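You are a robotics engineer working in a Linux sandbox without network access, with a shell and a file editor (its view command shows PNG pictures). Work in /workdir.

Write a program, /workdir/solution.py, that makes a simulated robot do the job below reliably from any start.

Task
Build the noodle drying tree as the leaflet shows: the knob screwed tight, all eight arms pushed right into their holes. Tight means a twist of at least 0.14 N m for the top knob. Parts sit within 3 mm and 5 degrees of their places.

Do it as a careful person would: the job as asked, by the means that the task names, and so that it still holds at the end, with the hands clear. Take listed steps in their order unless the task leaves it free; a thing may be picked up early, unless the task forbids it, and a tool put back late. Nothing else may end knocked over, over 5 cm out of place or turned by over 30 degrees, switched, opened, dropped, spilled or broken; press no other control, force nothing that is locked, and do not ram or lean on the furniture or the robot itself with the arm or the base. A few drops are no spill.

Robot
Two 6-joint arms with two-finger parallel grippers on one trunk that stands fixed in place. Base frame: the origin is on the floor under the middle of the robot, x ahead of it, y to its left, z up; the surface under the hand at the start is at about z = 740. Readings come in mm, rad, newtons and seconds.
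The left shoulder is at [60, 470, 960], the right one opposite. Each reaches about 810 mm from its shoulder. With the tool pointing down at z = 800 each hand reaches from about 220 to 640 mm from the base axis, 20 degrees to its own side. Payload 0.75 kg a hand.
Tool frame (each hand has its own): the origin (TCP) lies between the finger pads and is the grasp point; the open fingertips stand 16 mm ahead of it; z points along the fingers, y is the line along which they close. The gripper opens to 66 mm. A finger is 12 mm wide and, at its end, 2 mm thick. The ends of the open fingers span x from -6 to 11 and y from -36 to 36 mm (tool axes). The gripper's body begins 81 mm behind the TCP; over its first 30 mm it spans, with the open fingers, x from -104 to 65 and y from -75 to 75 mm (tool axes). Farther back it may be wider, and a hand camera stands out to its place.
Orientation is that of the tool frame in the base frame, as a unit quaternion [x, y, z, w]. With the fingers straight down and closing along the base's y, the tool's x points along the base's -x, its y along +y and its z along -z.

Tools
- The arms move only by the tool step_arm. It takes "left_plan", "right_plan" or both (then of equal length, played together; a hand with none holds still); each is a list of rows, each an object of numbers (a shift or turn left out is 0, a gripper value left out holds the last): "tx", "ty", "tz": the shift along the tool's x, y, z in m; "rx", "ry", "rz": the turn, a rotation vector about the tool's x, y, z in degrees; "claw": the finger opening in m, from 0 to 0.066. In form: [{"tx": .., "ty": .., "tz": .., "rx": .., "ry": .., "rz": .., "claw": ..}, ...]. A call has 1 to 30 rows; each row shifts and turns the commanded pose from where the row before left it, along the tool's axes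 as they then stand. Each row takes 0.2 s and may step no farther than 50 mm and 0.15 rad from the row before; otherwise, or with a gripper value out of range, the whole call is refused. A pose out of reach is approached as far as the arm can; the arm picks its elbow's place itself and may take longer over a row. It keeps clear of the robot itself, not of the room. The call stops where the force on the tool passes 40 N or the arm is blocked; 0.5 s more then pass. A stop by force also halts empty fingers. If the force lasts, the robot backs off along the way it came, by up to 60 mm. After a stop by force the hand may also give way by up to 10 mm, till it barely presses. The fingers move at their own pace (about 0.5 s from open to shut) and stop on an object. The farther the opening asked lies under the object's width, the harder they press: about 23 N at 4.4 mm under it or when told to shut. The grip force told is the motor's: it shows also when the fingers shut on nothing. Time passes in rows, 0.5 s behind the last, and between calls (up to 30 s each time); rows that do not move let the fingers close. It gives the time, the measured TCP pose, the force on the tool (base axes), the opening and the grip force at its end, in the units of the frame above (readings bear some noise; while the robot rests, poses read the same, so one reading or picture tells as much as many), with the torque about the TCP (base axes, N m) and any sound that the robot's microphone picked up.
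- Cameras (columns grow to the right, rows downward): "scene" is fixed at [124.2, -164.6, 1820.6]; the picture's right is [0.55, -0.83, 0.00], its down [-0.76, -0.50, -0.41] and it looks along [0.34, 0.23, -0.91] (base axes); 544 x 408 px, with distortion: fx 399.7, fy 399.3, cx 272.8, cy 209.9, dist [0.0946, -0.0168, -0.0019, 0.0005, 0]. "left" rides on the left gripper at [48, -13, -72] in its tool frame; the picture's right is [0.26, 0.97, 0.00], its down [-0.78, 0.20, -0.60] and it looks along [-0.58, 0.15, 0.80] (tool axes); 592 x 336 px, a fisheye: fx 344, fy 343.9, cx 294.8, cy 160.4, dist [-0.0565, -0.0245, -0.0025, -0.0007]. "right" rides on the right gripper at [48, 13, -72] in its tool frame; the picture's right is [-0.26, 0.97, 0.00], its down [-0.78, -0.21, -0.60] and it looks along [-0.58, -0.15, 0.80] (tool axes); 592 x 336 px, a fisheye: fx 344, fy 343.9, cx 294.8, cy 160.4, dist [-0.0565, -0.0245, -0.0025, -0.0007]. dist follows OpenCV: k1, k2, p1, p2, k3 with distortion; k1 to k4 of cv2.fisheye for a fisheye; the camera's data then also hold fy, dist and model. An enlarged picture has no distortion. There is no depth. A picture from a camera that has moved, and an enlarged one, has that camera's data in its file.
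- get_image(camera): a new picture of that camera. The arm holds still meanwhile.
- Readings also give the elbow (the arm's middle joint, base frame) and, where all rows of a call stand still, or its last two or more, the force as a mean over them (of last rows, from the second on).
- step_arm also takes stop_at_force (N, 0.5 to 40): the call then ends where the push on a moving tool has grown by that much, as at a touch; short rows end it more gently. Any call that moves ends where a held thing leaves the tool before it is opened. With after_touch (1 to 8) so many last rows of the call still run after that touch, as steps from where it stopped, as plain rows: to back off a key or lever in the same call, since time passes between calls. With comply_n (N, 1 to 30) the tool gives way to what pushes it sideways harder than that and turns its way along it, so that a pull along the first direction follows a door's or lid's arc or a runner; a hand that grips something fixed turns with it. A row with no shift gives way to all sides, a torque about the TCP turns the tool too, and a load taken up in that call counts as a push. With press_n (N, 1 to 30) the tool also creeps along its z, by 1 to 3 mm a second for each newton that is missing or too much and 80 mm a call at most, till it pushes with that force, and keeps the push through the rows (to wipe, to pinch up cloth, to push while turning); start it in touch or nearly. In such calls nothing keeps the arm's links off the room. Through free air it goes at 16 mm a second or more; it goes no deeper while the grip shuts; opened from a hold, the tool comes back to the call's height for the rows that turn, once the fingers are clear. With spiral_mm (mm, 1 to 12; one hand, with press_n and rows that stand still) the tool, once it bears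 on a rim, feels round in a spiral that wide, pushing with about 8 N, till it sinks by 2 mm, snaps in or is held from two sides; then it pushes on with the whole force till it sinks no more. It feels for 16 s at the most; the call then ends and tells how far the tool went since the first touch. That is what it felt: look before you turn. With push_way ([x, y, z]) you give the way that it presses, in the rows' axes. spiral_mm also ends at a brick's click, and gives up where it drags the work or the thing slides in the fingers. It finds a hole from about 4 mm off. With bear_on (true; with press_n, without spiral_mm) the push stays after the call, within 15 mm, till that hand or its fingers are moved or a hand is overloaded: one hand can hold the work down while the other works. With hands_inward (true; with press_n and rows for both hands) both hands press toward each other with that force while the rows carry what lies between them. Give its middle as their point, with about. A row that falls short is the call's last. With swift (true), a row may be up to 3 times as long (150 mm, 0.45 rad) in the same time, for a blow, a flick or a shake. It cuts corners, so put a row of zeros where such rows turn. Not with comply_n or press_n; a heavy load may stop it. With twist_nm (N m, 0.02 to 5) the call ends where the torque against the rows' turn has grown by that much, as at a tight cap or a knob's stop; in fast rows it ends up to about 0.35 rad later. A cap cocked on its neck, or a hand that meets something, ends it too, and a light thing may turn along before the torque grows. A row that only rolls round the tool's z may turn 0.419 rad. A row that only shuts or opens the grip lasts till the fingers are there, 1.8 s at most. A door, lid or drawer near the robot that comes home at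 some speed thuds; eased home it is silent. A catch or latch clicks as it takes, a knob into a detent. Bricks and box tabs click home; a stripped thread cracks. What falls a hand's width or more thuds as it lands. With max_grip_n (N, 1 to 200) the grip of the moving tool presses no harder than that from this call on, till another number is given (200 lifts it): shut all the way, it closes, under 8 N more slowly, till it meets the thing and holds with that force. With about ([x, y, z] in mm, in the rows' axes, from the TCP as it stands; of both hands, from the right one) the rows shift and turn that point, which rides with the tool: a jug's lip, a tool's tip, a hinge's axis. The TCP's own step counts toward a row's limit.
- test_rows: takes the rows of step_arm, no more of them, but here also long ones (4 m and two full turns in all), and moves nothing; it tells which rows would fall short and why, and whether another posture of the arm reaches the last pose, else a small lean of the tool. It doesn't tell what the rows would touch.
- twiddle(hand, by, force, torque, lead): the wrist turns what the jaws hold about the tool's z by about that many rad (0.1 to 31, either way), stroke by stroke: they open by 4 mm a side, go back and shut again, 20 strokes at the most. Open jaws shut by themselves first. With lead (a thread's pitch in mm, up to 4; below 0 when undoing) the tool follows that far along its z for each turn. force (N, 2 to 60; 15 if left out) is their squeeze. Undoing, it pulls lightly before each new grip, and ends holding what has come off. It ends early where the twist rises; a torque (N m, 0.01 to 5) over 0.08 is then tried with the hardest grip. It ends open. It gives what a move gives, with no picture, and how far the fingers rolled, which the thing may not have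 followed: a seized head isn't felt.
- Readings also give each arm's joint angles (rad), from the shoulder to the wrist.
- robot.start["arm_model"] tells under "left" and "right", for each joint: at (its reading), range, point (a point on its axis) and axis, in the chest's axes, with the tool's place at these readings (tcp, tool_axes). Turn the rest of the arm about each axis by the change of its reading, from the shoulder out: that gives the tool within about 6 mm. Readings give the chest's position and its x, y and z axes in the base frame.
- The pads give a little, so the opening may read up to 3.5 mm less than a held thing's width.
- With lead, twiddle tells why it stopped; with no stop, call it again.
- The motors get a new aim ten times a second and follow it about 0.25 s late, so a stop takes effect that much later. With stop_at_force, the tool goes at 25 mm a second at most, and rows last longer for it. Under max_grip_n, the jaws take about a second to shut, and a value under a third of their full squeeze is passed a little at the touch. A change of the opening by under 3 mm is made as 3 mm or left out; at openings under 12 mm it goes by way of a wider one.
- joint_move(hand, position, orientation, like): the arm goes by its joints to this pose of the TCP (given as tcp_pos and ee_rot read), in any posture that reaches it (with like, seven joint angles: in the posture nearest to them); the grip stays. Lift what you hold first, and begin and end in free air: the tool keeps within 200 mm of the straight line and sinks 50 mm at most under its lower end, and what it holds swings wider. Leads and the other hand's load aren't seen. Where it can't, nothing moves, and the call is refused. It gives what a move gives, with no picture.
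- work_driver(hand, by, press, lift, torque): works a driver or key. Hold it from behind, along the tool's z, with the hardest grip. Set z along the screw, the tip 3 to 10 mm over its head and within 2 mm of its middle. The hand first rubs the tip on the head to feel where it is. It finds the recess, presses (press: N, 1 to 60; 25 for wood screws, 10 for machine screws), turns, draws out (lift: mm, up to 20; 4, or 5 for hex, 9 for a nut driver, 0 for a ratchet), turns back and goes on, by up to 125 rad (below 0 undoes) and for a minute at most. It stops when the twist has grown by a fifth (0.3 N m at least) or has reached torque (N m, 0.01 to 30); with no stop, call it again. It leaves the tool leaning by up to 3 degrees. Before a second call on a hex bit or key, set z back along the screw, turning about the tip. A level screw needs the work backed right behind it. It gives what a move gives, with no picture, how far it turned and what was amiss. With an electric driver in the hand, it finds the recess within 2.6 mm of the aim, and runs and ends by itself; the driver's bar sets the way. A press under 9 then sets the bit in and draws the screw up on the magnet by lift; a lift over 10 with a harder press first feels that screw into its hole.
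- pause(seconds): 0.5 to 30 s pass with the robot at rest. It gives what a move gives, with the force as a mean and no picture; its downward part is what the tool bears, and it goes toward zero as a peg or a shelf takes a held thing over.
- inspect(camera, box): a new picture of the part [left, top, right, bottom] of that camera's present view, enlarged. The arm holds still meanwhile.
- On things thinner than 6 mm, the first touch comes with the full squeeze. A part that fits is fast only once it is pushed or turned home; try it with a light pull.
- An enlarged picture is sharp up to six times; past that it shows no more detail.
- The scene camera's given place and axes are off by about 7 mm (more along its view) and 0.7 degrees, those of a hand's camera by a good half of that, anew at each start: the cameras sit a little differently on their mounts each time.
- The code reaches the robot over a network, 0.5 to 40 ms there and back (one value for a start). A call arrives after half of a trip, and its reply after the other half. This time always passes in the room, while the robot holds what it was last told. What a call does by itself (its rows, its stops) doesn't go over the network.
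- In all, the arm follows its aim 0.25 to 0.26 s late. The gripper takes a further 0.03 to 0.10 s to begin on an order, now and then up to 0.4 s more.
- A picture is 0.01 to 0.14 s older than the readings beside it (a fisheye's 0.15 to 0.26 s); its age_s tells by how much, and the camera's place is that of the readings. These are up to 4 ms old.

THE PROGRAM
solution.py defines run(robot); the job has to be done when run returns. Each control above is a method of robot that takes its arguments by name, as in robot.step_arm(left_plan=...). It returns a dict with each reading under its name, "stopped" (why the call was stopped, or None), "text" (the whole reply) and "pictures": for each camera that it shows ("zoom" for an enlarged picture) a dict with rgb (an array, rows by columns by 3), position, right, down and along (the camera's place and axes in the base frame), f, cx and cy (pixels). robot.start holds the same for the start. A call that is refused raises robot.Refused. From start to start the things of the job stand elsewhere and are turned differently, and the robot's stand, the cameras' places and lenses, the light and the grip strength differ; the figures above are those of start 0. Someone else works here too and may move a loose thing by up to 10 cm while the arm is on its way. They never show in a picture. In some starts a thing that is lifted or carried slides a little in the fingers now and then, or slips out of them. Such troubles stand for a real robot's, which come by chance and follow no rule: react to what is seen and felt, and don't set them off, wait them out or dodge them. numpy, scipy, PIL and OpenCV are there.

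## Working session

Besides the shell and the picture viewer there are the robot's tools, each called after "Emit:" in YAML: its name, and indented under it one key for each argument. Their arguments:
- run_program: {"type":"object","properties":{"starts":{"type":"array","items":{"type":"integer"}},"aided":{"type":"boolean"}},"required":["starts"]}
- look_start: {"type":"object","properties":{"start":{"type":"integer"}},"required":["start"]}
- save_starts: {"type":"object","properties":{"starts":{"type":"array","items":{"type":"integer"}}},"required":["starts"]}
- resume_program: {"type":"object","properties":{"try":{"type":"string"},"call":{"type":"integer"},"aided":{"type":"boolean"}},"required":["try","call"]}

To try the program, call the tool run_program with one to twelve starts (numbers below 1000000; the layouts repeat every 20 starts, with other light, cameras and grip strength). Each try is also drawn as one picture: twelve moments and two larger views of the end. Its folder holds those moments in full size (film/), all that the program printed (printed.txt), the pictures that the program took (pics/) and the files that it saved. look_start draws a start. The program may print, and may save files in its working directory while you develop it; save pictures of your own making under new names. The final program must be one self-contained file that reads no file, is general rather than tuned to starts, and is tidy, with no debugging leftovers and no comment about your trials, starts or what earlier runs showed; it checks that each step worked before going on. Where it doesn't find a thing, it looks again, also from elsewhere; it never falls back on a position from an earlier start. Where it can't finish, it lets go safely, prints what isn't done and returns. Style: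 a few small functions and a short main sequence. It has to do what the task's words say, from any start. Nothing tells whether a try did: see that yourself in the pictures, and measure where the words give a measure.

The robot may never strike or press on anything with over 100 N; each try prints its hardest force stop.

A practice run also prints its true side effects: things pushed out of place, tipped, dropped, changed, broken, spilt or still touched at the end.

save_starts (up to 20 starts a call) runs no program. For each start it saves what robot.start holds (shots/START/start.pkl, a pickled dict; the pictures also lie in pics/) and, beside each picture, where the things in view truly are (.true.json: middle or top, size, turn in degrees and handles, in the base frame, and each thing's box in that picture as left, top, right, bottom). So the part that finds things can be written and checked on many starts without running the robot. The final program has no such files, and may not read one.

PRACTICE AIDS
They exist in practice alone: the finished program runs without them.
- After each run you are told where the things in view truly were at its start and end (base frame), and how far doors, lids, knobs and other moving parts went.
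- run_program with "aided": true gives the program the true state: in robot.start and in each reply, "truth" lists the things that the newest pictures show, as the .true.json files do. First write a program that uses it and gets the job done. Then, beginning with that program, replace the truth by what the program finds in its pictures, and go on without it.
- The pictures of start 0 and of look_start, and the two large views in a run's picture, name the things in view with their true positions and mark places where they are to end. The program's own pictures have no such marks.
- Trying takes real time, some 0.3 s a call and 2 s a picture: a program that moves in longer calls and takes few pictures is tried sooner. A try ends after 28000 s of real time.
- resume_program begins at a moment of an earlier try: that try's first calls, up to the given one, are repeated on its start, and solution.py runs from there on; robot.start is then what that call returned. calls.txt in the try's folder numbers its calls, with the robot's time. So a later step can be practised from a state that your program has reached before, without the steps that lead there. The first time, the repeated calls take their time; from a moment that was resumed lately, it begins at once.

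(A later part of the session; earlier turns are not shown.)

```bash
cd /workdir; cat src/30_vision.py src/40_arm.py
```

```text
# ---------------------------------------------------------------- pictures

class Lens:
    def __init__(self, picture):
        self.size = np.array(picture['rgb'].shape[1::-1])
        self.f = np.array([picture['f'], picture.get('fy', picture['f'])])
        self.c = np.array([picture['cx'], picture['cy']])
        self.model, self.dist = picture.get('model'), picture.get('dist')
        axes = np.column_stack([picture['right'], picture['down'], picture['along']])
        self.told = pose(picture['position'], Rotation.from_matrix(axes).as_matrix())

    def pixels(self, points):
        """Where points given in the camera's frame show."""
        x = points[..., :2] / np.maximum(points[..., 2:], 1e-3)
        r2, k = np.sum(x * x, -1, keepdims=True) + 1e-12, self.dist
        if self.model == 'fisheye':
            t = np.minimum(np.arctan(np.sqrt(r2)), 1.25)
            x = x * t * np.polyval([k[3], k[2], k[1], k[0], 1], t * t) / np.sqrt(r2)
        elif self.model == 'radial':
            r2, p = np.minimum(r2, 2.0), np.array([k[3], k[2]])
            x = x * (np.polyval([k[4], k[1], k[0], 1], r2) + 2 * (x @ p)[..., None]) + r2 * p
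        return x * self.f + self.c

    def rays(self, pixels):
        x = (np.asarray(pixels, float) - self.c) / self.f
        for _ in range(25):
            points = np.concatenate([x, np.ones_like(x[..., :1])], -1)
            x = x + (pixels - self.pixels(points)) / self.f
        return unit(points)

    def shows(self, pixels, margin=3):
        return np.all((pixels > margin) & (pixels < self.size - 1 - margin), -1)

    def window(self, points):
        """The box to enlarge for a look at points given in the camera's frame."""
        pixels = self.pixels(points)
        low, high = pixels.min(0), pixels.max(0)
        half = max((high - low).max() / 2, self.size[0] / 12)
        middle = np.clip((low + high) / 2, 12, self.size - 12)
        return [int(v) for v in np.r_[np.maximum(middle - half, 0), np.minimum(middle + half, self.size)]]


class View(Lens):
    """A picture; T is the best guess of its camera's pose, screens are the robot's parts in it."""

    def __init__(self, picture, T=None, screens=()):
        super().__init__(picture)
        self.picture, self.screens = picture, list(screens)
        self.T = self.told if T is None else T
        lab = cv2.cvtColor(picture['rgb'].astype(np.float32) / 255, cv2.COLOR_RGB2Lab)
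        self.lab = cv2.GaussianBlur(lab * np.float32([1, 1.5, 1.5]), (0, 0), 0.8)
        self.maps = None

    def shrunk(self, factor):
        if factor < 1.2:
            return self
        size = np.round(self.size / factor).astype(int)
        f, c = self.f * size / self.size, (self.c + 0.5) * size / self.size - 0.5
        rgb = cv2.resize(self.picture['rgb'], size, interpolation=cv2.INTER_AREA)
        return View(dict(self.picture, rgb=rgb, f=f[0], fy=f[1], cx=c[0], cy=c[1]), self.T, self.screens)

    def on_level(self, pixels, z):
        way = self.rays(pixels) @ self.T[:3, :3].T
        return self.T[:3, 3] + way * (z - self.T[2, 3]) / way[..., 2:]

    def pixels_of(self, points):
        return self.pixels(apply(inv(self.T), points))

    def colours(self, pixels):
        return cv2.remap(self.lab, np.float32(pixels).reshape(1, -1, 2), None, cv2.INTER_LINEAR,
                         borderMode=cv2.BORDER_REPLICATE)[0]

    def edge_maps(self):
        """For twelve directions: how surely an edge with that normal runs near each pixel."""
        if self.maps is None:
            gx, gy = (cv2.Sobel(self.lab, cv2.CV_32F, *d) / 8 for d in ((1, 0), (0, 1)))
            xx, xy, yy = ((a * b).sum(2) for a, b in ((gx, gx), (gx, gy), (gy, gy)))
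            sure, angle = (xx + yy) / (xx + yy + 4), 0.5 * np.arctan2(2 * xy, xx - yy)
            maps = (sure * np.cos(angle - np.float32(k * np.pi / 12)) ** 12 for k in range(12))
            self.maps = np.array([cv2.GaussianBlur(m, (0, 0), 1.0) for m in maps])
        return self.maps

    def outline(self, shape, M, others=(), step=4.0):
        """The visible edge points of a shape at M (camera frame), their pixels and normals."""
        eye = inv(M)[:3, 3]
        points, ways = shape.outline(eye, step * max(norm(eye), 70) / self.f[0])
        seen = apply(M, points)
        keep = (seen[:, 2] > 15) & self.shows(self.pixels(seen))
        for other, N in [(shape, M), *others, *(self.screens if shape.solids else ())]:
            if other.solids and keep.any():
                N = inv(N)
                for solid in other.solids:
                    keep[keep] = ~solid.hides(N[:3, 3], apply(N, seen[keep]))
        pixels = self.pixels(seen[keep])
        along = unit(self.pixels(seen[keep] + 0.1 * ways[keep] @ M[:3, :3].T) - pixels + 1e-9)
        return points[keep], pixels, along[:, ::-1] * [1, -1]

    def edges_near(self, pixels, normals, reach):
        """The four strongest edges across each outline point: their offsets and how sure they are."""
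        steps = np.arange(-np.ceil(reach) - 2, np.ceil(reach) + 3)
        line = pixels[:, None] + normals[:, None] * steps[:, None]
        along = normals[:, None, ::-1] * [1, -1]
        profile = sum(cv2.remap(self.lab, np.float32(line + side * along), None, cv2.INTER_LINEAR,
                                borderMode=cv2.BORDER_REPLICATE) for side in (-1.5, 0, 1.5)) / 3
        slope = norm(profile[:, 2:] - profile[:, :-2]) / 2
        a, b, c = slope[:, :-2], slope[:, 1:-1], slope[:, 2:]
        peaks = np.where((b >= a) & (b > c), b, 0)
        offsets = steps[2:-2] + np.clip(0.5 * (a - c) / np.minimum(a - 2 * b + c, -1e-6), -0.5, 0.5)
        best = np.argsort(-peaks, 1)[:, :4]
        peaks = np.take_along_axis(peaks, best, 1)
        sure = peaks ** 2 / (peaks ** 2 + 1.2 ** 2) * np.sqrt(peaks / (peaks[:, :1] + 1e-6))
        return np.take_along_axis(offsets, best, 1), sure

    def best_shift(self, items, reach, others=()):
        """The shift, in pixels, that lays the outlines of (shape, M) items best on edges; and its score."""
        outlines = [self.outline(shape, M, [*items, *others]) for shape, M in items]
        pixels, normals = (np.vstack([o[k] for o in outlines]) for k in (1, 2))
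        if len(pixels) < 12:
            return np.zeros(2), 0.0
        maps, (width, height) = self.edge_maps(), self.size
        scores = np.zeros((2 * reach + 1, 2 * reach + 1), np.float32)
        kinds = np.round(bearing(normals.T) / np.pi * 12).astype(int) % 12
        for kind, (u, v) in zip(kinds, np.round(pixels).astype(int) - reach):
            u0, v0, u1, v1 = max(u, 0), max(v, 0), min(u + len(scores), width), min(v + len(scores), height)
            scores[v0 - v:v1 - v, u0 - u:u1 - u] += maps[kind, v0:v1, u0:u1]
        v, u = np.unravel_index(scores.argmax(), scores.shape)
        return np.array([u - reach, v - reach]), scores[v, u] / (len(pixels) + 6)


def fit(pairs, model, spread, reaches, x=None):
    """Fit parameters x, each known beforehand to its spread, so that outlines lie on edges.

    pairs holds (view, shape), and model(x) gives each shape's pose in its view's frame.
    Returns x and, for each pair, the share of its outline that found an edge and the outline's length.
    """
    spread = np.asarray(spread, float)
    x = np.zeros(len(spread)) if x is None else np.array(x, float)
    found, count = np.zeros(len(pairs)), np.zeros(len(pairs))
    for reach in reaches:
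        poses, seen = model(x), []
        for i, (view, shape) in enumerate(pairs):
            others = [(s, N) for k, ((v, s), N) in enumerate(zip(pairs, poses)) if v is view and k != i and shape.solids]
            points, pixels, normals = view.outline(shape, poses[i], others)
            if len(points):
                seen.append((i, points, pixels, normals, *view.edges_near(pixels, normals, reach)))
        if not seen:
            break
        offsets, sure = (np.vstack([s[k] for s in seen]) for k in (4, 5))
        slopes = []
        for step in np.diag(spread) * 1e-4:
            moved = model(x + step)
            slopes.append(np.concatenate([
                np.zeros(len(points)) if np.array_equal(moved[i], poses[i])
                else np.sum((pairs[i][0].pixels(apply(moved[i], points)) - pixels) * normals, 1) * 1e4
                for i, points, pixels, normals, _, _ in seen]))
        J, start = np.transpose(slopes), x
        for width in reach * np.array([0.6, 0.5, 0.4, 0.35, 0.3, 0.3]):
            miss = offsets - (J @ ((x - start) / spread))[:, None]
            likely = sure * np.exp(-0.5 * (miss / width) ** 2)
            weight = likely / (likely.sum(1, keepdims=True) + 0.15) / (2 * width ** 2)
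            x = x + spread * np.linalg.solve((J.T * weight.sum(1)) @ J + np.eye(len(x)),
                                             J.T @ (weight * miss).sum(1) - x / spread)
        owner = np.concatenate([np.full(len(s[1]), s[0]) for s in seen])
        count = np.bincount(owner, minlength=len(pairs))
        found = np.bincount(owner, likely.max(1), len(pairs)) / np.maximum(count, 1)
    return x, found, count


# ---------------------------------------------------------------- the arms

UPPER_ARM, FOREARM, HAND, ELBOW_BEND = 305.8, 300.0, 199.7, 0.1963
TOOL_AXES = turn([0, np.pi / 2, 0])
# How far a joint's command has to lead it against friction, for a falling and a rising angle.
LEAD = np.array([[-0.18, -1.6, -0.6, -0.2, -0.25, -0.18], [0.15, 0.1, 0.2, 0.2, 0.15, 0.18]]) * DEG
LEAST_MOVE = np.array([0.04, 0.04, 0.05, 0.15, 0.1, 0.2]) * DEG
ROW_KEYS = 'tx', 'ty', 'tz', 'rx', 'ry', 'rz'
OPEN = 66.0


def strain(q):
    """How awkward a posture is: near full stretch, near a straight wrist, or twisted."""
    return 0.15 / max(q[2] - 0.2, 0.01) + 0.15 / max(abs(q[4]) - 0.12, 0.01) + 0.15 * (q[3] ** 2 + 0.5 * q[5] ** 2)


class Arm:
    """One arm. Its joint angles q are the readings put right by the calibrated offsets."""

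    def __init__(self, robot, side, readings):
        self.robot, self.side, self.readings = robot, side, readings
        self.sign = 1 if side == 'left' else -1
        self.mirror = np.array([self.sign, 1, 1, self.sign, 1, self.sign])
        model = readings['arm_model'][side]
        self.used = [j for j, (low, high) in enumerate(model['range']) if high > low]
        self.limits = np.array(model['range'])[self.used].T
        self.shoulder = np.round(np.add(readings['chest position'], model['point'][1]))
        self.offset = np.zeros(6)
        self.picture = readings['pictures'][side]
        self.camera = self.told_camera = inv(self.told) @ Lens(self.picture).told
        self.forget_aim()

    def forget_aim(self):
        """After a stop, the robot goes on from where the arm stands."""
        self.lead, self.command = LEAD.copy(), self.angles(self.told)

    def reading(self, name):
        return np.array(self.readings[f'{self.side}_{name}'])

    def angles(self, told):
        """The motors' angles, refined by a told tool pose. The right arm's are mirrored."""
        read = self.reading('joint angles')[self.used] * self.mirror
        fine = min(self.postures(told), key=lambda q: norm(q - read), default=read)
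        return fine if norm(fine - read) < 0.1 else read

    @property
    def told(self):
        return pose(self.reading('tcp_pos'), Rotation.from_quat(self.reading('ee_rot')).as_matrix())

    @property
    def q(self):
        return self.angles(self.told) + self.offset

    @property
    def T(self):
        return self.forward(self.q)

    @property
    def gap(self):
        return float(self.reading('finger_gap'))

    def forearm(self, q):
        """The forearm's pose at the wrist, x along it."""
        waist, upper = yawed(-q[0]), q[1] + ELBOW_BEND
        axes = waist @ turn([0, q[1] + q[2] - np.pi / 2, 0])
        return pose(self.shoulder + UPPER_ARM * waist @ [np.sin(upper), 0, np.cos(upper)] + FOREARM * axes[:, 0], axes)

    def forward(self, q):
        wrist = turn([-q[3], 0, 0]) @ turn([0, q[4], 0]) @ turn([-q[5], 0, 0])
        return self.forearm(q) @ pose(HAND * wrist[:, 0], wrist @ TOOL_AXES)

    def postures(self, T):
        """The two postures that put the tool at T, or none."""
        w = T[:3, 3] - HAND * T[:3, 2] - self.shoulder
        span = norm(w)
        if not 120 < span < UPPER_ARM + FOREARM - 3:
            return []
        at_shoulder = np.arccos((UPPER_ARM ** 2 + span ** 2 - FOREARM ** 2) / (2 * UPPER_ARM * span))
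        at_elbow = np.arccos((UPPER_ARM ** 2 + FOREARM ** 2 - span ** 2) / (2 * UPPER_ARM * FOREARM))
        q = [-bearing(w), np.arccos(w[2] / span) - at_shoulder - ELBOW_BEND, np.pi - at_elbow + ELBOW_BEND]
        M = self.forearm(q)[:3, :3].T @ T[:3, :3] @ TOOL_AXES.T
        return [np.array(q + [-np.arctan2(s * M[1, 0], -s * M[2, 0]), s * np.arccos(np.clip(M[0, 0], -1, 1)),
                              -np.arctan2(s * M[0, 1], s * M[0, 2])]) for s in (1, -1)]

    def solve(self, T, near=None):
        """The posture for T within the joints' ranges: the easiest one, or that nearest to near."""
        low, high = self.limits + self.offset + [[0.06], [-0.06]]
        return min((q for q in self.postures(T) if np.all((q > low) & (q < high))),
                   key=lambda q: strain(q) if near is None else norm(q - near), default=None)

    def straight(self, q, T, step):
        """The postures on a straight line from posture q to the tool pose T, or None."""
        start, path = self.forward(q), [q]
        gap = gap_to(start, T)
        count = int(max(norm(gap[:3]), 300 * norm(gap[3:])) / step) + 1
        for k in range(1, count + 1):
            path.append(self.solve(nudged(start, gap * k / count), path[-1]))
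            if path[-1] is None or abs(path[-1][4]) < 0.1 or np.abs(path[-1] - path[-2]).max() > 0.25 + step / 60:
                return None
        return path[1:]

    def body(self, q, gap):
        """The arm's shapes and their poses."""
        T = self.forward(q)
        fingers = [(FINGERS[side], T @ pose([0, side * gap / 2, 0])) for side in (1, -1)]
        return fingers + [(PALM[self.side], T), (FOREARM_SHAPE, self.forearm(q))]

    def call(self, name, **options):
        reply = getattr(self.robot, name)(**options)
        self.readings.update(reply)
        return reply

    def rows_to(self, command):
        before, self.command = self.command, command
        for count in itertools.count(1):
            poses = [self.forward(before + (command - before) * k / count) for k in range(count + 1)]
            steps = [inv(A) @ B for A, B in zip(poses, poses[1:])]
            steps = np.array([np.r_[D[:3, 3] / 1000, turn_of(D[:3, :3]) / DEG] for D in steps])
            if norm(steps[:, :3]).max() < 0.049 and norm(steps[:, 3:]).max() < 8.4:
                return [dict(zip(ROW_KEYS, map(float, step))) for step in steps]

    def play(self, rows, **options):
        for k in range(0, len(rows), 30):
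            reply = self.call('step_arm', **{f'{self.side}_plan': rows[k:k + 30]}, **options)
            if reply['stopped'] or 'out of reach' in reply['text']:
                self.forget_aim()
                raise Trouble(f"the {self.side} arm fell short: {reply['stopped'] or 'out of reach'}")

    def swing(self, q):
        """Go by the joints, which also gets past a straight wrist."""
        command, like = q - self.offset + self.lead.mean(0), np.zeros(7)
        T, like[self.used] = self.forward(command), command * self.mirror
        try:
            reply = self.call('joint_move', hand=self.side, position=T[:3, 3].tolist(), like=like.tolist(),
                              orientation=Rotation.from_matrix(T[:3, :3]).as_quat().tolist())
        except self.robot.Refused as refusal:
            raise Trouble(f'the {self.side} arm cannot swing: {refusal}')
        self.command = command
        if reply['stopped']:
            self.forget_aim()
            raise Trouble(f"the {self.side} arm fell short: {reply['stopped']}")

    def follow(self, path, free=True):
        """Run through postures, leading each joint by its friction. In free air, learn that lead."""
        rows, start, joints = [], self.q, np.arange(6)
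        moving = np.abs(np.array(path) - start).max(0) > LEAST_MOVE
        for before, q in zip([start, *path], path):
            rising = (q > before).astype(int)
            lead = np.where(moving, self.lead[rising, joints], self.lead.mean(0))
            for aim in [q] if rows else [before, q]:
                rows += self.rows_to(aim - self.offset + lead)
        self.play(rows + [{}])
        if free:
            short = moving * np.clip(path[-1] - self.q, -0.008, 0.008)
            if norm(path[-1] - start) > 0.3:
                self.lead += short
            else:
                self.lead[rising, joints] += short
            self.lead = np.clip(self.lead, LEAD - 1.5 * DEG, LEAD + 1.5 * DEG)

    def glide(self, T, step=12.0, free=True):
        path = self.straight(self.q, T, step)
        if path is None:
            raise Trouble(f'out of reach for the {self.side} arm')
        self.follow(path, free)

    def settle(self, T, within=0.7, tries=5):
        for _ in range(tries):
            miss = gap_to(self.T, T)
            if max(norm(miss[:3]), 60 * norm(miss[3:])) < within:
                break
            self.glide(T)

    def relax(self):
        """Aim between the leads, where friction holds the arm still."""
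        self.play(self.rows_to(self.q - self.offset + self.lead.mean(0)))

    def set_gap(self, gap, force=200):
        self.play([{'claw': float(np.clip(gap, 0, OPEN)) / 1000}, {}], max_grip_n=force)
```

```bash
cd /workdir; cat src/50_workshop.py src/60_handle.py; cat dev/build.sh dev/hooks.py dev/guard.py
```

```text
# ---------------------------------------------------------------- the workshop

TUCKED = -0.35, 1.5


def spread(mm, degrees):
    """Spreads for a pose; each may be one number or three, in base axes."""
    return np.r_[np.broadcast_to(mm, 3), np.broadcast_to(degrees, 3) * DEG] + 1e-6


class Room:
    """What one arm and its load have to keep clear of, as things stand now."""

    def __init__(self, shop, arm, without=()):
        self.arm, partner = arm, shop.partner(arm)
        self.load = [(t.shape, inv(arm.T) @ t.T) for t in shop.things if t.rides_on(arm)]
        standing = [(t.shape, t.T) for t in shop.things if not t.rides_on(arm) and t not in without] + shop.keep_out
        self.large = [(shape, inv(T)) for shape, T in standing if shape.solids[0].radius > 100]
        self.points = np.vstack([apply(T, shape.skin) for shape, T in standing] + [np.zeros((1, 3))])
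        self.partner = np.vstack([apply(T, shape.skin) for shape, T in partner.body(partner.q, partner.gap)])

    def clearance(self, q, gap, loaded=False):
        least, tool = 100.0, self.arm.forward(q)
        for shape, T in self.arm.body(q, gap) + [(shape, tool @ grip) for shape, grip in self.load if loaded]:
            corners, back = apply(T, shape.corners), inv(T)
            least = min(least, corners[:, 2].min() - TABLE, shape.distance(apply(back, self.points)),
                        shape.distance(apply(back, self.partner)) - 10,
                        *(large.distance(apply(N, corners)) for large, N in self.large))
        return least

    def route(self, goal):
        """Postures between which the arm can swing to the goal, or None."""
        arm, start, gap = self.arm, self.arm.q, self.arm.gap
        ends = self.clearance(start, gap, True), self.clearance(goal, gap, True)

        def is_free(path):
            legs = [between(arm, a, b, 20) for a, b in zip(path, path[1:])]
            steps = [q for leg in legs for q in leg]
            return all(self.clearance(steps[k], gap, True) > min(25, ends[0] - 2 + 3 * k, ends[1] - 2 + 3 * (len(steps) - 1 - k))
                       for k in sorted(range(len(steps)), key=lambda k: k % 5))

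        def ways_out(q):
            """Postures to pass on leaving q: raised, drawn in, backed off, or with the arm tucked up."""
            T = arm.forward(q)
            inward = unit((arm.shoulder - T[:3, 3]) * [1, 1, 0])
            shifts = (70, 0, 0), (0, 0, 70), (150, 40, 0), (60, 0, 120), (230, 100, 0), (100, 180, 0)
            found = [(norm(s), arm.solve(pose(s[0] * UP + s[1] * inward - s[2] * T[:3, 2]) @ T, q)) for s in shifts]
            found = [(length, [q, p]) for length, p in found if p is not None]
            return [(0, [q])] + found + [(400 + length, way + [np.r_[q[0], TUCKED, q[3:]]]) for length, way in found[:2]]

        for (_, out), (_, back) in sorted(itertools.product(ways_out(start), ways_out(goal)), key=lambda p: p[0][0] + p[1][0]):
            if is_free(out + back[::-1]):
                return out + back[::-1]
        return None


def between(arm, a, b, step):
    """Postures from a to b, about step apart at the tool."""
    ways = [gap_to(arm.forward(a + (b - a) * s), arm.forward(a + (b - a) * (s + 0.25))) for s in (0, 0.25, 0.5, 0.75)]
    length = max(sum(max(norm(way[:3]), 250 * norm(way[3:])) for way in ways), 150 * np.abs(b - a).max())
    count = int(np.ceil(length / step - 0.01))
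    return [a + (b - a) * (k + 1) / count for k in range(count)]


class Workshop:
    """The two arms and what is known of the things on the table."""

    def __init__(self, robot):
        self.robot, readings = robot, dict(robot.start)
        self.left, self.right = Arm(robot, 'left', readings), Arm(robot, 'right', readings)
        self.things, self.keep_out = [], []

    def partner(self, arm):
        return self.right if arm is self.left else self.left

    def all(self, kind):
        return [thing for thing in self.things if thing.kind == kind]

    def __getitem__(self, kind):
        return self.all(kind)[0]

    def travel(self, arm, goal):
        """Swing the arm to a posture by a free way."""
        route = Room(self, arm).route(goal)
        if route is None:
            raise Trouble(f'no free way for the {arm.side} arm')
        steps = [q for a, b in zip(route, route[1:]) for q in between(arm, a, b, 6)]
        for straight_wrist, stretch in itertools.groupby(steps, key=lambda q: abs(q[4]) < 0.16):
            stretch = list(stretch)
            if straight_wrist:
                arm.swing(stretch[-1])
            else:
                eased = 0.5 - 0.5 * np.cos(np.linspace(0, np.pi, len(stretch) // 4 + 3)[1:])
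                arm.follow([stretch[k] for k in np.round(eased * (len(stretch) - 1)).astype(int)])

    def look(self, arm, points=None):
        """A view from the arm's camera, enlarged around the points if there are any."""
        if points is None:
            picture = self.robot.get_image(camera=arm.side)['pictures'][arm.side]
        else:
            window = Lens(arm.picture).window(apply(inv(arm.T @ arm.camera), points))
            picture = self.robot.inspect(camera=arm.side, box=window)['pictures']['zoom']
        view = View(picture)
        view.arm, view.angles, view.gap = arm, arm.angles(view.told @ inv(arm.told_camera)), arm.gap
        view.T = arm.forward(view.angles + arm.offset) @ arm.camera
        view.poses = {thing: thing.T @ inv(thing.place) for thing in self.things}
        partner = self.partner(arm)
        bodies = arm.body(view.angles + arm.offset, arm.gap)[:2] + partner.body(partner.q, partner.gap)
        view.screens = [(shape, inv(view.T) @ T) for shape, T in bodies]
        return view

    def refine(self, views, loose, shaky=(), reach=6.0):
        """Fit the poses of the loose things {thing: spread}, carriers first, and of the shaky views' cameras.

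        Returns, for each thing, the least share of its outline that a view found an edge for.
        """
        things, shaky = list(loose), list(shaky)
        poses = [thing.T for thing in things]
        then = [[view.poses[t] @ t.place if isinstance(t.carrier, Arm) else t.T for t in things] for view in views]
        for view in views:
            view.screens = view.screens + [(t.shape, inv(view.T) @ t.T) for t in self.things if t not in loose]

        def moved(placed, x):
            shifts = {}
            for thing, T, dx in zip(things, placed, x.reshape(-1, 6)):
                shifts[thing] = shifts.get(thing.carrier, np.eye(4)) @ nudged(T, dx) @ inv(T)
            return [shifts[thing] @ T for thing, T in zip(things, placed)]

        def model(x):
            sway = dict(zip(shaky, x.reshape(-1, 6)[len(things):]))
            cameras = [inv(nudged(view.T, sway[view]) if view in sway else view.T) for view in views]
            return [camera @ T for camera, placed in zip(cameras, then) for T in moved(placed, x)]

        spreads = np.concatenate([*loose.values()] + [spread(1.5, 0.3)] * len(shaky))
        x = None
        for grain, reaches in (reach / 10, (10, 7, 5)), (reach / 25, (7, 4)), (reach / 60, (5, 3, 2.5)):
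            coarse = [v.shrunk(grain * v.f[0] / max(norm(v.T[:3, 3] - poses[0][:3, 3]), 80)) for v in views]
            x, found, count = fit([(v, t.shape) for v in coarse for t in things], model, spreads, reaches, x)
        for thing, T in zip(things, moved(poses, x)):
            thing.T = T
        for view, dx in zip(shaky, x.reshape(-1, 6)[len(things):]):
            view.T = nudged(view.T, dx)
        found = np.where(count > 10, found, np.inf).reshape(len(views), -1).min(0)
        return dict(zip(things, np.where(found > 1, 0, found)))

    def watch(self, arm, point, azimuth, dip, subjects=(), distance=200):
        """Bring the arm's camera to look at a point, as nearly as it can in that azimuth and that steeply down."""
        partner, room, options = self.partner(arm), Room(self, arm), []
        for aside, steeper, farther, roll in itertools.product(range(-45, 46, 15), (0, -10, 12, 25), (0, 50, 110), (0, 30, -30)):
            way = azimuth + aside * DEG, min(dip + steeper * DEG, 88 * DEG)
            along = yawed(way[0]) @ [np.cos(way[1]), 0, -np.sin(way[1])]
            eye = point - (distance + farther) * along
            R = turn(roll * DEG * along) @ pointing(way[0], np.pi / 2 - way[1]) @ aligning(arm.camera[:3, 2], UP)
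            q = arm.solve(pose(eye - R @ arm.camera[:3, 3], R))
            if q is not None:
                options.append((0.5 * strain(q) + abs(aside) / 20 + abs(steeper) / 15 + farther / 70 + abs(roll) / 80, eye, q))
        screens = partner.body(partner.q, partner.gap) + [(t.shape, t.T) for t in self.things if t not in subjects]
        for _, eye, q in sorted(options, key=lambda option: option[0])[:120]:
            hidden = np.any([solid.hides(apply(inv(T), eye), apply(inv(T), around(point, 14)))
                             for shape, T in screens for solid in shape.solids], 0)
            if abs(q[4]) > 0.2 and hidden.mean() < 0.4 and room.clearance(q, arm.gap, True) > 20 and room.route(q):
                return self.travel(arm, q)
        raise Trouble(f'no place for the {arm.side} camera')


# ---------------------------------------------------------------- taking and carrying

FLIP = pose(R=turn([np.pi, 0, 0]))
# Per part, in the order of preference: the hand's leans from the part's axis in degrees,
# the heights on that axis to grip at, and how far toward the fingertips it lies.
GRIPS = {
    'post': ((68, 76, 84), (-46, -34), (0, 8, 12)),
    'long sleeve': ((55, 65, 75), (20, 32), (0, 6)),
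    'dark hub': ((42, 48), (5, 7, 9), (2, 6)),
    'short sleeve': ((45, 55, 65), (4, 10), (0, 6)),
    'red hub': ((25, 35, 15), (4, 6, 8), (2, 6)),
    'washer': ((20, 30, 10), (1.5, 3, 4), (11.5,)),
    'knob': ((0,), (2, 5), (8,)),
    'dowel': ((60, 70, 80, 90), (0,), (7, 12)),
}
WIDTHS = {'post': 14, 'long sleeve': 32, 'short sleeve': 32, 'dark hub': 60, 'red hub': 60, 'washer': 38, 'knob': 29.4, 'dowel': 9}


def around(point, radius):
    return point + radius * np.r_[np.eye(3), -np.eye(3)]


def backed(T, distance):
    return T @ pose([0, 0, -distance])


class Seat:
    """A part's place on its anchor. It is reached along -z from the height hover, at any multiple of pitch degrees."""

    def __init__(self, anchor, place, hover, pitch):
        self.anchor, self.place, self.hover = anchor, place, hover
        self.spins, self.spin = np.arange(0, 360, pitch) * DEG, 0.0

    def above(self, height):
        return self.anchor.T @ self.place @ pose([0, 0, height], yawed(self.spin))

    def postures(self, arm, grip):
        """The costs, spins and first postures with which a part in that grip can be seated, best first."""
        options = []
        for self.spin in self.spins:
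            high, low = (arm.solve(self.above(height) @ grip) for height in (self.hover + 12, 0))
            if high is not None and low is not None:
                upward = max((self.above(0) @ grip)[2, 2] + 0.3, 0)
                options.append((strain(high) + strain(low) + 2 * np.abs(high - low).max() + 3 * upward, self.spin, high))
        return sorted(options, key=lambda option: option[0])

    def choose(self, room, grip, gap):
        """Settle on the best spin for which the hand's way is free; returns the first posture or None."""
        for _, self.spin, q in self.postures(room.arm, grip)[:12]:
            path = room.arm.straight(q, self.above(0) @ grip, 25)
            if path and all(room.clearance(p, gap) > 1 for p in [q] + path):
                return q
        return None


def plan_grasp(shop, arm, part, seat, grips):
    """The best free grasp that also reaches the seat: the tool's pose in the part's frame, and the opening."""
    options, seating = [], {}
    for (i, lean), (j, height), (k, depth) in itertools.product(*map(enumerate, grips)):
        for azimuth in range(0, 360, 90 if part.kind == 'post' else 15):
            grip = pose([0, 0, height], pointing(azimuth * DEG, lean * DEG)) @ pose([-4.5 * (lean > 0), 0, -depth])
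            key = i, j, k, azimuth % (360 // len(seat.spins))
            for side in (np.eye(4), FLIP)[:1 if part.kind in ('post', 'knob') else 2]:
                T = part.T @ side @ grip
                q = arm.solve(T) if T[2, 2] < -0.15 else None
                if q is not None:
                    if key not in seating:
                        seating[key] = min([option[0] for option in seat.postures(arm, grip)] + [np.inf])
                    options.append((strain(q) + seating[key] / 2 + 0.2 * (i + j + k) + 3 * abs(T[2, 1]), key, grip, side, q))
    room, blocked = Room(shop, arm, without=[part]), set()
    for cost, key, grip, side, q in sorted(options, key=lambda option: option[0])[:250]:
        for opening in np.minimum(WIDTHS[part.kind] + np.array([16, 9]), OPEN):
            if cost < np.inf and key not in blocked and room.clearance(q, opening) > 1.5:
                path = arm.straight(q, backed(part.T @ side @ grip, 55), 14)
                if path and all(room.clearance(p, opening) > 3 for p in path):
                    if seat.choose(room, grip, WIDTHS[part.kind] + 6) is not None:
                        part.T = part.T @ side
                        return grip, opening
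                    blocked.add(key)
    return None


def take(shop, arm, part, seat):
    grip, opening = plan_grasp(shop, arm, part, seat, GRIPS[part.kind])
    shop.travel(arm, arm.solve(backed(part.T @ grip, 55), arm.solve(part.T @ grip)))
    arm.set_gap(opening)
    T = part.T @ grip
    arm.glide(backed(T, 28))
    arm.settle(backed(T, 28), 1.0)
    arm.glide(T, 6)
    arm.settle(T, 0.8, 2)
    arm.set_gap(0)
    part.ride_on(arm)
    arm.glide(lifted(arm.T, 50))


def carry(shop, arm, part, seat):
    """Bring a held part to hover over its seat."""
    q = seat.choose(Room(shop, arm), inv(part.place), arm.gap + 6)
    if q is None:
        raise Trouble(f'the {arm.side} arm cannot reach the place of the {part.kind}')
    shop.travel(arm, q)
    arm.glide(seat.above(seat.hover) @ inv(part.place), 4)
    arm.settle(seat.above(seat.hover) @ inv(part.place), 1.5)
    arm.relax()


def release(shop, arm, part, anchor):
    """Let go of a part and back off."""
    arm.relax()
    part.ride_on(anchor)
    arm.set_gap(WIDTHS[part.kind] + 12)
    arm.glide(backed(arm.T, 45), 8)
#!/bin/bash
# no argument: the final program; else with hooks and an experiment file
cd /workdir
if [ -z "$1" ]; then cat src/*.py > solution.py; else cat src/*.py dev/hooks.py "$@" dev/guard.py > solution.py; fi
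python3 -m py_compile solution.py && rm -rf __pycache__ && wc -l solution.py

# ======== development hooks (never part of the final program)
import pickle, time, os, traceback
np.set_printoptions(precision=2, suppress=True, linewidth=170)
NAMES = {'weighted tree base': 'base', 'square post': 'post', 'thick washer': 'washer', 'top knob': 'knob', 'dowel arm': 'dowel'}
class Counted:
    def __init__(self, robot, n=0):
        self._r, self.n, self.start, self.Refused, self.last_truth = robot, n, robot.start, robot.Refused, robot.start.get('truth')
    def __getattr__(self, name):
        f = getattr(self._r, name)
        def g(**kw):
            self.n += 1
            r = f(**kw)
            if r.get('truth'): self.last_truth = r['truth']
            return r
        return g
SHOP = []
class _P(pickle.Pickler):
    def persistent_id(self, o):
        if isinstance(o, Counted): return 'robot'
        if isinstance(o, type) and o.__name__ in globals() and globals()[o.__name__] is o and o.__name__ in ('Workshop','Arm','Thing','View','Lens','Shape','Solid','Job','Seat'): return 'cls:' + o.__name__
        for k, v in SHAPES.items():
            if o is v: return 'shape:' + k
        if o is FOREARM_SHAPE: return 'g:FOREARM_SHAPE'
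        for k in (1,-1):
            if o is FINGERS[k]: return 'e:FINGERS[%d]'%k
        for k in PALM:
            if o is PALM[k]: return 'e:PALM[%r]'%k
class _U(pickle.Unpickler):
    def persistent_load(self, pid):
        if pid == 'robot': return self.robot
        a, b = pid.split(':')
        return SHAPES[b] if a == 'shape' else eval(b) if a=='e' else globals()[b]
def dump(obj, name):
    with open(name, 'wb') as f: _P(f).dump(obj)
def load(name, robot=None):
    with open(name, 'rb') as f:
        u = _U(f); u.robot = robot; return u.load()
def checkpoint(shop, name):
    shop.n_calls = shop.robot.n
    dump(shop, f'cp_{name}.pkl'); print(f'CHECKPOINT {name} at call {shop.robot.n} t={shop.left.readings["time_s"]:.0f} cpu={time.process_time():.0f}')
def resume(robot, run, name):
    robot = Counted(robot); shop = load(f'/workdir/runs/{run}/cp_{name}.pkl', robot); robot.n = shop.n_calls; SHOP[:] = [shop]
    return shop
def true_things(truth):
    out = []
    for t in truth:
        n = NAMES.get(t['name'], t['name']); a = np.radians(t['yaw']); c = np.array(t['centre'], float)
        if n not in SHAPES: continue
        if n == 'dowel': c[2] = 762.5; out.append(Thing(n, pose(c, yawed(a) @ turn([0, np.pi / 2, 0]))))
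        elif n == 'post':
            out.append(Thing(n, pose(c, yawed(a + np.pi / 2) @ turn([0, np.pi / 2, 0]))))
            out.append(Thing('parts board', pose(c + yawed(a + np.pi / 2) @ [-3, -115, -21], yawed(a + np.pi / 2))))
        else:
            if n == 'washer': c[2] = t['foot_top_z'][0] + 4.5
            out.append(Thing(n, pose(c, yawed(a))))
    D = np.array([t.at for t in out if t.kind == 'dowel'])
    if len(D) > 1:
        d = D[D[:, 1].argmax()] - D[D[:, 1].argmin()]
        out.append(Thing('dowel board', pose([*D.mean(0)[:2], 744], yawed(bearing(d) - np.pi / 2))))
    return out
def show_truth(shop, *kinds, look=True):
    T = shop.robot.get_image(camera='scene').get('truth', []) if look else shop.robot.last_truth or []
    for t in T:
        if NAMES.get(t['name'], t['name']) in kinds: print('   TRUTH', t['name'], t['centre'], 'yaw', t['yaw'], 'tilt', t['tilt'], t['foot_top_z'])
def draw(view, things, scale=1, color=(0, 255, 0)):
    im = cv2.resize(view.picture['rgb'][:, :, ::-1].copy(), None, fx=scale, fy=scale, interpolation=cv2.INTER_CUBIC)
    items = [(t.shape, inv(view.T) @ t.T) if isinstance(t, Thing) else t for t in things]
    for s, M in items:
        for u in (view.outline(s, M, [i for i in items if i[0] is not s or i[1] is not M], 6.0 / scale)[1] + 0.5) * scale - 0.5:
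            cv2.circle(im, tuple((u * 16).round().astype(int)), 10, color, -1, cv2.LINE_AA, 4)
    return im
def dbg(shop, views, things, tag=''):
    os.makedirs('dbg', exist_ok=True)
    for k, v in enumerate(views): cv2.imwrite(f'dbg/{shop.robot.n:04d}_{k}{tag}.jpg', draw(v, things), [1, 90])
def ps(T): return f'{T[:3,3]} z{T[:3,2]} yaw {np.degrees(bearing(T[:3,0])):.1f}'
def gs(g): return f'{g[:3]} {np.degrees(g[3:])}'
_run = run
def run(robot):
    try: _run(robot)
    except Exception:
        if SHOP: checkpoint(SHOP[0], 'crash')
        raise
```

```bash
cd /workdir; for f in dev/xlib.py dev/x7lib.py dev/x1.py dev/x9.py dev/x12.py dev/lib.py; do echo "#### $f"; cat $f; done
```

```text
#### dev/xlib.py
def goto(shop, arm, T):
    q = arm.solve(T); assert q is not None, T
    shop.travel(arm, q)
def around(P, r): return P + r*np.r_[np.eye(3),-np.eye(3)]
def compare(shop, arm, loose, P, azs, dips=(30,40,50,20), r=45, tag='', dist=200):
    O = shop.partner(arm); vs = []
    for az in azs:
        shop.watch(O, P, az, dips[0]*DEG, list(loose), dist)
        O.call('pause', seconds=0.5); print('   holder', arm.T[:3,3], 'observer az', np.degrees(bearing((O.T@O.camera)[:3,2])).round())
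        vs.append(shop.look(O, around(P, r)))
    vs.append(shop.look(arm))
    dump((shop, vs), f'v_{tag}.pkl')
    T0 = [t.T for t in loose]
    f = shop.refine(vs, loose, vs[:-1])
    for t, T in zip(loose, T0): print('   ', t.kind, '%.2f' % f[t], gs(gap_to(T, t.T)), ps(t.T))
    dbg(shop, vs, list(loose), tag)
    return vs
FLOG = []
_play = Arm.play
def _logged(self, rows, **o):
    _play(self, rows, **o)
    FLOG.append((self.side, self.command.copy(), self.angles(self.told), self.reading('ft_force'), self.reading('moment')))
    pickle.dump(FLOG, open('flog.pkl','wb'))
Arm.play = _logged
def st(arm, T): return f"miss {gs(gap_to(arm.T, T))} F {arm.reading('ft_force')} gap {arm.gap} {arm.readings['text'].split('sound')[-1][:60] if 'sound' in arm.readings['text'] else ''}"
def survey_part(shop, arm, part):
    az = bearing(part.at - arm.shoulder)
    arm.set_gap(OPEN) if arm.gap < 60 else None
    shop.watch(arm, part.at, az, 60*DEG, [part, shop['parts board'], shop['dowel board']], 220)
    v = shop.look(arm, around(part.at, 60)); T0 = part.T
    f = shop.refine([v], {part: spread([3,3,.1],[.2,.2,3])}); print('  look', part.kind, f[part], gs(gap_to(T0, part.T))); dbg(shop,[v],[part])
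_swing = Arm.swing
def _sw(self, q):
    t, q0 = self.readings['time_s'], self.q; _swing(self, q)
    print('   swing', self.side, 'dq', q - q0, 'dt %.1f' % (self.readings['time_s'] - t), 'miss', np.degrees(q - self.q))
Arm.swing = _sw
#### dev/x7lib.py
STACK = {'long sleeve': (822, 50, 98.5, 15), 'dark hub': (884, 12, 98.5, 90), 'short sleeve': (916, 20, 98.5, 15), 'red hub': (948, 12, 98.5, 90), 'washer': (965.5, 4.5, 114.5, 15), 'knob': (984.5, 14.5, 114.5, 15)}
def seat_of(shop, kind):
    z, half, entry, pitch = STACK[kind]; z -= 862.5
    s = Seat(shop['post'], pose([0,0,z]), 120.5 + half - z, pitch); s.entry = entry + half - z
    return s
def lower(shop, L, part, seat, h, step=3):
    T = seat.above(h) @ inv(part.place); L.glide(T, step, free=False); print('    lower', part.kind, h, st(L, T)); return (inv(seat.above(h)) @ part.T)[2,3]
def put(shop, L, part, seat):
    post = shop['post']
    for h in (seat.entry + 3,):
        T = seat.above(h) @ inv(part.place); L.glide(T, 6); L.settle(T, .6); print('    entry', st(L, T))
    lag = lower(shop, L, part, seat, seat.entry - 8, 1.5)
    show_truth(shop, 'post', part.kind)
    if lag > 4: return False
    h = seat.entry - 8
    while h > -2:
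        h = max(h - 30, -2); lower(shop, L, part, seat, h, 5)
    release(shop, L, part, post); show_truth(shop, 'post', part.kind)
    part.T = seat.above(0)
    return True
def bring(shop, L, kind):
    part, seat, post = shop[kind], seat_of(shop, kind), shop['post']
    L.glide(lifted(L.T, 40))
    survey_part(shop, L, part); take(shop, L, part, seat); print(kind, 'gap', L.gap, ps(part.place)); carry(shop, L, part, seat)
    az = bearing(post.at - shop.right.shoulder)
    compare(shop, L, {part: spread(3,3), **tree(shop)}, post.at+[0,0,114], (az-25*DEG, az+45*DEG), dips=(20,), tag=kind.replace(' ','_'))
    return part, seat
def tree(shop):
    post = shop['post']
    return {post: spread([2,2,1],[.3,.3,2]), **{t: spread([1,1,.5], 0) if 'hub' not in t.kind else spread(.2,[0,0,1]) for t in shop.things if t.carrier is post and t.kind != 'dowel'}}
#### dev/x1.py
def setup4(robot):
    shop = Workshop(Counted(robot)); L, R = shop.left, shop.right
    L.offset=np.radians([0.14,-0.17,0.28,-0.28,-0.71,0.99]); L.camera=twist(np.r_[-4.97,1.71,2.19,np.radians([-0.06,-0.28,-0.02])])@L.told_camera
    R.offset=np.radians([0.31,-1.17,1.64,-1.94,-2.37,-1.39]); R.camera=twist(np.r_[6.43,0.74,-5.07,np.radians([-0.3,-0.29,0.])])@R.told_camera
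    shop.things = true_things(pickle.load(open('/workdir/runs/006_start4/log.pkl','rb'))['log'][0]['truth'])
    return shop
def goto(shop, arm, T):
    q = arm.solve(T, arm.q); assert q is not None, T
    shop.travel(arm, q)
def run(robot):
    shop = setup4(robot); L, R = shop.left, shop.right
    post, base = shop['post'], shop['base']
    goto(shop, R, pose([330,-330,1000], pointing(.3,0)))
    # grasp: tool leaning toward the post's foot
    G = pose([0,0,-114.5+68], pointing(0, 68*DEG))   # in the post's frame: x points down when lying
    print(ps(post.T @ G))
    pre = post.T @ G @ pose([0,0,-60])
    goto(shop, L, pre); print('miss', gs(gap_to(L.T, pre))); L.settle(pre); print('miss', gs(gap_to(L.T, pre)))
    v = shop.look(L); T0 = post.T
    print(shop.refine([v], {post: spread([2,2,.5],[.3,.3,2]), shop['parts board']: spread([2,2,.5],[.3,.3,2])}), gs(gap_to(T0, post.T))); dbg(shop,[v],shop.things)
    L.set_gap(34)
    L.glide(post.T @ G @ pose([0,0,-15])); print('miss', gs(gap_to(L.T, post.T @ G @ pose([0,0,-15]))))
    L.glide(post.T @ G, 6); print('miss', gs(gap_to(L.T, post.T @ G)))
    L.settle(post.T @ G); print('miss', gs(gap_to(L.T, post.T @ G)))
    L.set_gap(0); print('gap', L.gap, L.reading('grip_force'), 'miss', gs(gap_to(L.T, post.T @ G)))
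    post.ride_on(L)
    L.glide(lifted(L.T, 60))
    v = shop.look(L); dbg(shop,[v],[post])
    # upright over the base
    az = bearing(base.at - L.shoulder); yaw = az + wrap(bearing(base.T[:3,0]) - az, np.pi/2)
    target = pose(base.at + [0,0,16+114.5+12], yawed(yaw))
    goto(shop, L, lifted(target, 30) @ inv(post.place)); print(L.q)
    L.glide(target @ inv(post.place)); L.settle(target @ inv(post.place))
    P = base.at + [0,0,26]
    shop.watch(R, P, [(yaw + a*DEG, d*DEG, 200) for a in (110,100,120,90,80) for d in (30,40,50)]); print(R.q, ps(R.T))
    R.call('pause', seconds=0.5)
    pts = P + 40*np.r_[np.eye(3),-np.eye(3)]
    vs = [shop.look(R, pts), shop.look(R), shop.look(L), shop.look(L, pts)]
    dbg(shop, vs, [post, base], 'a')
    dump((shop,vs), 'v1.pkl')
    T0, T1 = post.T, base.T
    print(shop.refine(vs, {post: spread(3,3), base: spread([2,2,1],[.2,.2,2])}, vs[:2]), gs(gap_to(T0, post.T)), gs(gap_to(T1, base.T)))
    dbg(shop, vs, [post, base], 'b')
    show_truth(shop, 'post', 'base')
    checkpoint(shop, 'post')
#### dev/x9.py
def run(robot):
    shop = resume(robot, '020_start4', 'knob'); L, R = shop.left, shop.right
    part, seat, post = shop['knob'], shop.seat, shop['post']
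    part.T = pose(part.at, aligning(part.axis, -L.T[:3,2]) @ part.T[:3,:3])
    post.T = pose(post.at + post.axis*114 - UP*114, aligning(post.axis, UP) @ post.T[:3,:3])
    T = seat.above(seat.entry + 3) @ inv(part.place); L.glide(T, 3); L.settle(T, .6); print('    entry', st(L, T))
    for h in (0, -3): lower(shop, L, part, seat, seat.entry + h, 1.5); show_truth(shop, 'knob', 'post')
    goto(shop, R, pose([330,-330,1000], pointing(.3,0)))
    def info(tag): print(tag, 'pos', L.T[:3,3], 'q5 %.2f lag %.2f' % (L.q[5], np.degrees(L.command+L.offset-L.q)[5]), 'M', L.reading('moment'), 'F', L.reading('ft_force'), L.gap, L.reading('grip_force'), L.readings['stopped'], L.readings['text'].split('chest axes')[-1][60:160].replace('\n',' '))
    def roll(to, rate=0.4, **o):
        c = L.command.copy(); n = int(abs(to - c[5]) / rate) + 1; d = (to - c[5]) / n
        r = L.call('step_arm', left_plan=[dict(rz=float(-d / DEG))]*n, **o); c[5] = to; L.command = c
        if r['stopped']: L.forget_aim()
        return r['stopped']
    info('start'); L.relax(); z0 = L.T[2,3]; P = L.T[:3,3]
    for k in range(9):
        for to in np.arange(L.q[5] - 1.4, -3.0, -1.4):
            s = roll(to, 0.25, twist_nm=0.2); info(' turn')
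            if s: break
        show_truth(shop, 'knob', 'post', 'base')
        if s: break
        L.set_gap(40); roll(2.8)
        z0 -= 0.9; T = pose([P[0], P[1], z0], L.T[:3,:3]); L.settle(T, 0.8, 3); L.relax(); L.set_gap(0); info('regrip')
    checkpoint(shop, 'tight')
    for k in range(4):
        s = roll(L.command[5] - 0.05, 0.03); info(' more')
    show_truth(shop, 'knob', 'post', 'base')
    L.set_gap(45); L.glide(lifted(L.T, 60)); show_truth(shop, 'knob', 'post', 'base')
#### dev/x12.py
def dtruth(shop, P):
    T = shop.robot.get_image(camera='scene')['truth']
    for t in T:
        n = NAMES.get(t['name'], t['name'])
        if n in ('base', 'red hub') or (n == 'dowel' and t['centre'][2] > 800): print('      T', n, t['centre'], 'yaw', t['yaw'], 'tilt', t['tilt'], t['foot_top_z'] if n=='dowel' else '', end=';')
    print()
def run(robot):
    shop = resume(robot, '024_start4', 'dowel'); L, R = shop.left, shop.right; seat, d, hub = shop.seat, shop.d, shop['dark hub']
    def tip(h): return (inv(seat.above(h)) @ d.T @ [0,0,-70,1])[:3] + [0,0,70]
    def go(h, step=1.0, free=True):
        R.glide(seat.above(h) @ inv(d.place), step, free); print(h, 'tip off', seat.above(h)[:3,:3] @ tip(h), 'lead', np.degrees(R.command + R.offset - R.q), 'F', R.reading('ft_force'))
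    P = seat.above(-50)[:3,3]
    R.glide(seat.above(45) @ inv(d.place), 3)
    for h in (41, 37, 34, 31, 28, 26, 24, 22, 20): go(h)
    dbg(shop, [shop.look(L, around(P, 55))], [d, hub])
    for h in (18, 16, 14, 11, 8, 5, 2, -1, -4):
        go(h, free=False); dtruth(shop, 0)
    dbg(shop, [shop.look(L, around(P, 55))], [d, hub])
#### dev/lib.py
import glob,sys,pickle,json,os
for _f in sorted(glob.glob('/workdir/src/*.py')): exec(compile(open(_f).read(),_f,'exec'))
sys.path.insert(0,'/workdir/dev')
from mont import mont
np.set_printoptions(precision=2,suppress=True,linewidth=170)
def shot(n): return pickle.load(open(f'/workdir/shots/{n}/start.pkl','rb'))
def rect(v,x=(150,1000),y=(-700,750),z=740,res=3):
    X,Y=np.meshgrid(np.arange(x[1],x[0],-res),np.arange(y[1],y[0],-res),indexing='ij')
    p=v.pixels_of(np.stack([X,Y,0*X+z],-1)).astype(np.float32)
    im=cv2.remap(v.picture['rgb'][:,:,::-1].copy(),p,None,cv2.INTER_CUBIC)
    for a in range(200,x[1],100):
        for b in range(-700,y[1],100): cv2.circle(im,(int((y[1]-b)/res),int((x[1]-a)/res)),2 if (b==0 or a==500) else 1,(255,0,0),-1)
    return im
exec(compile(open('/workdir/dev/hooks.py').read(),'hooks','exec'))
```

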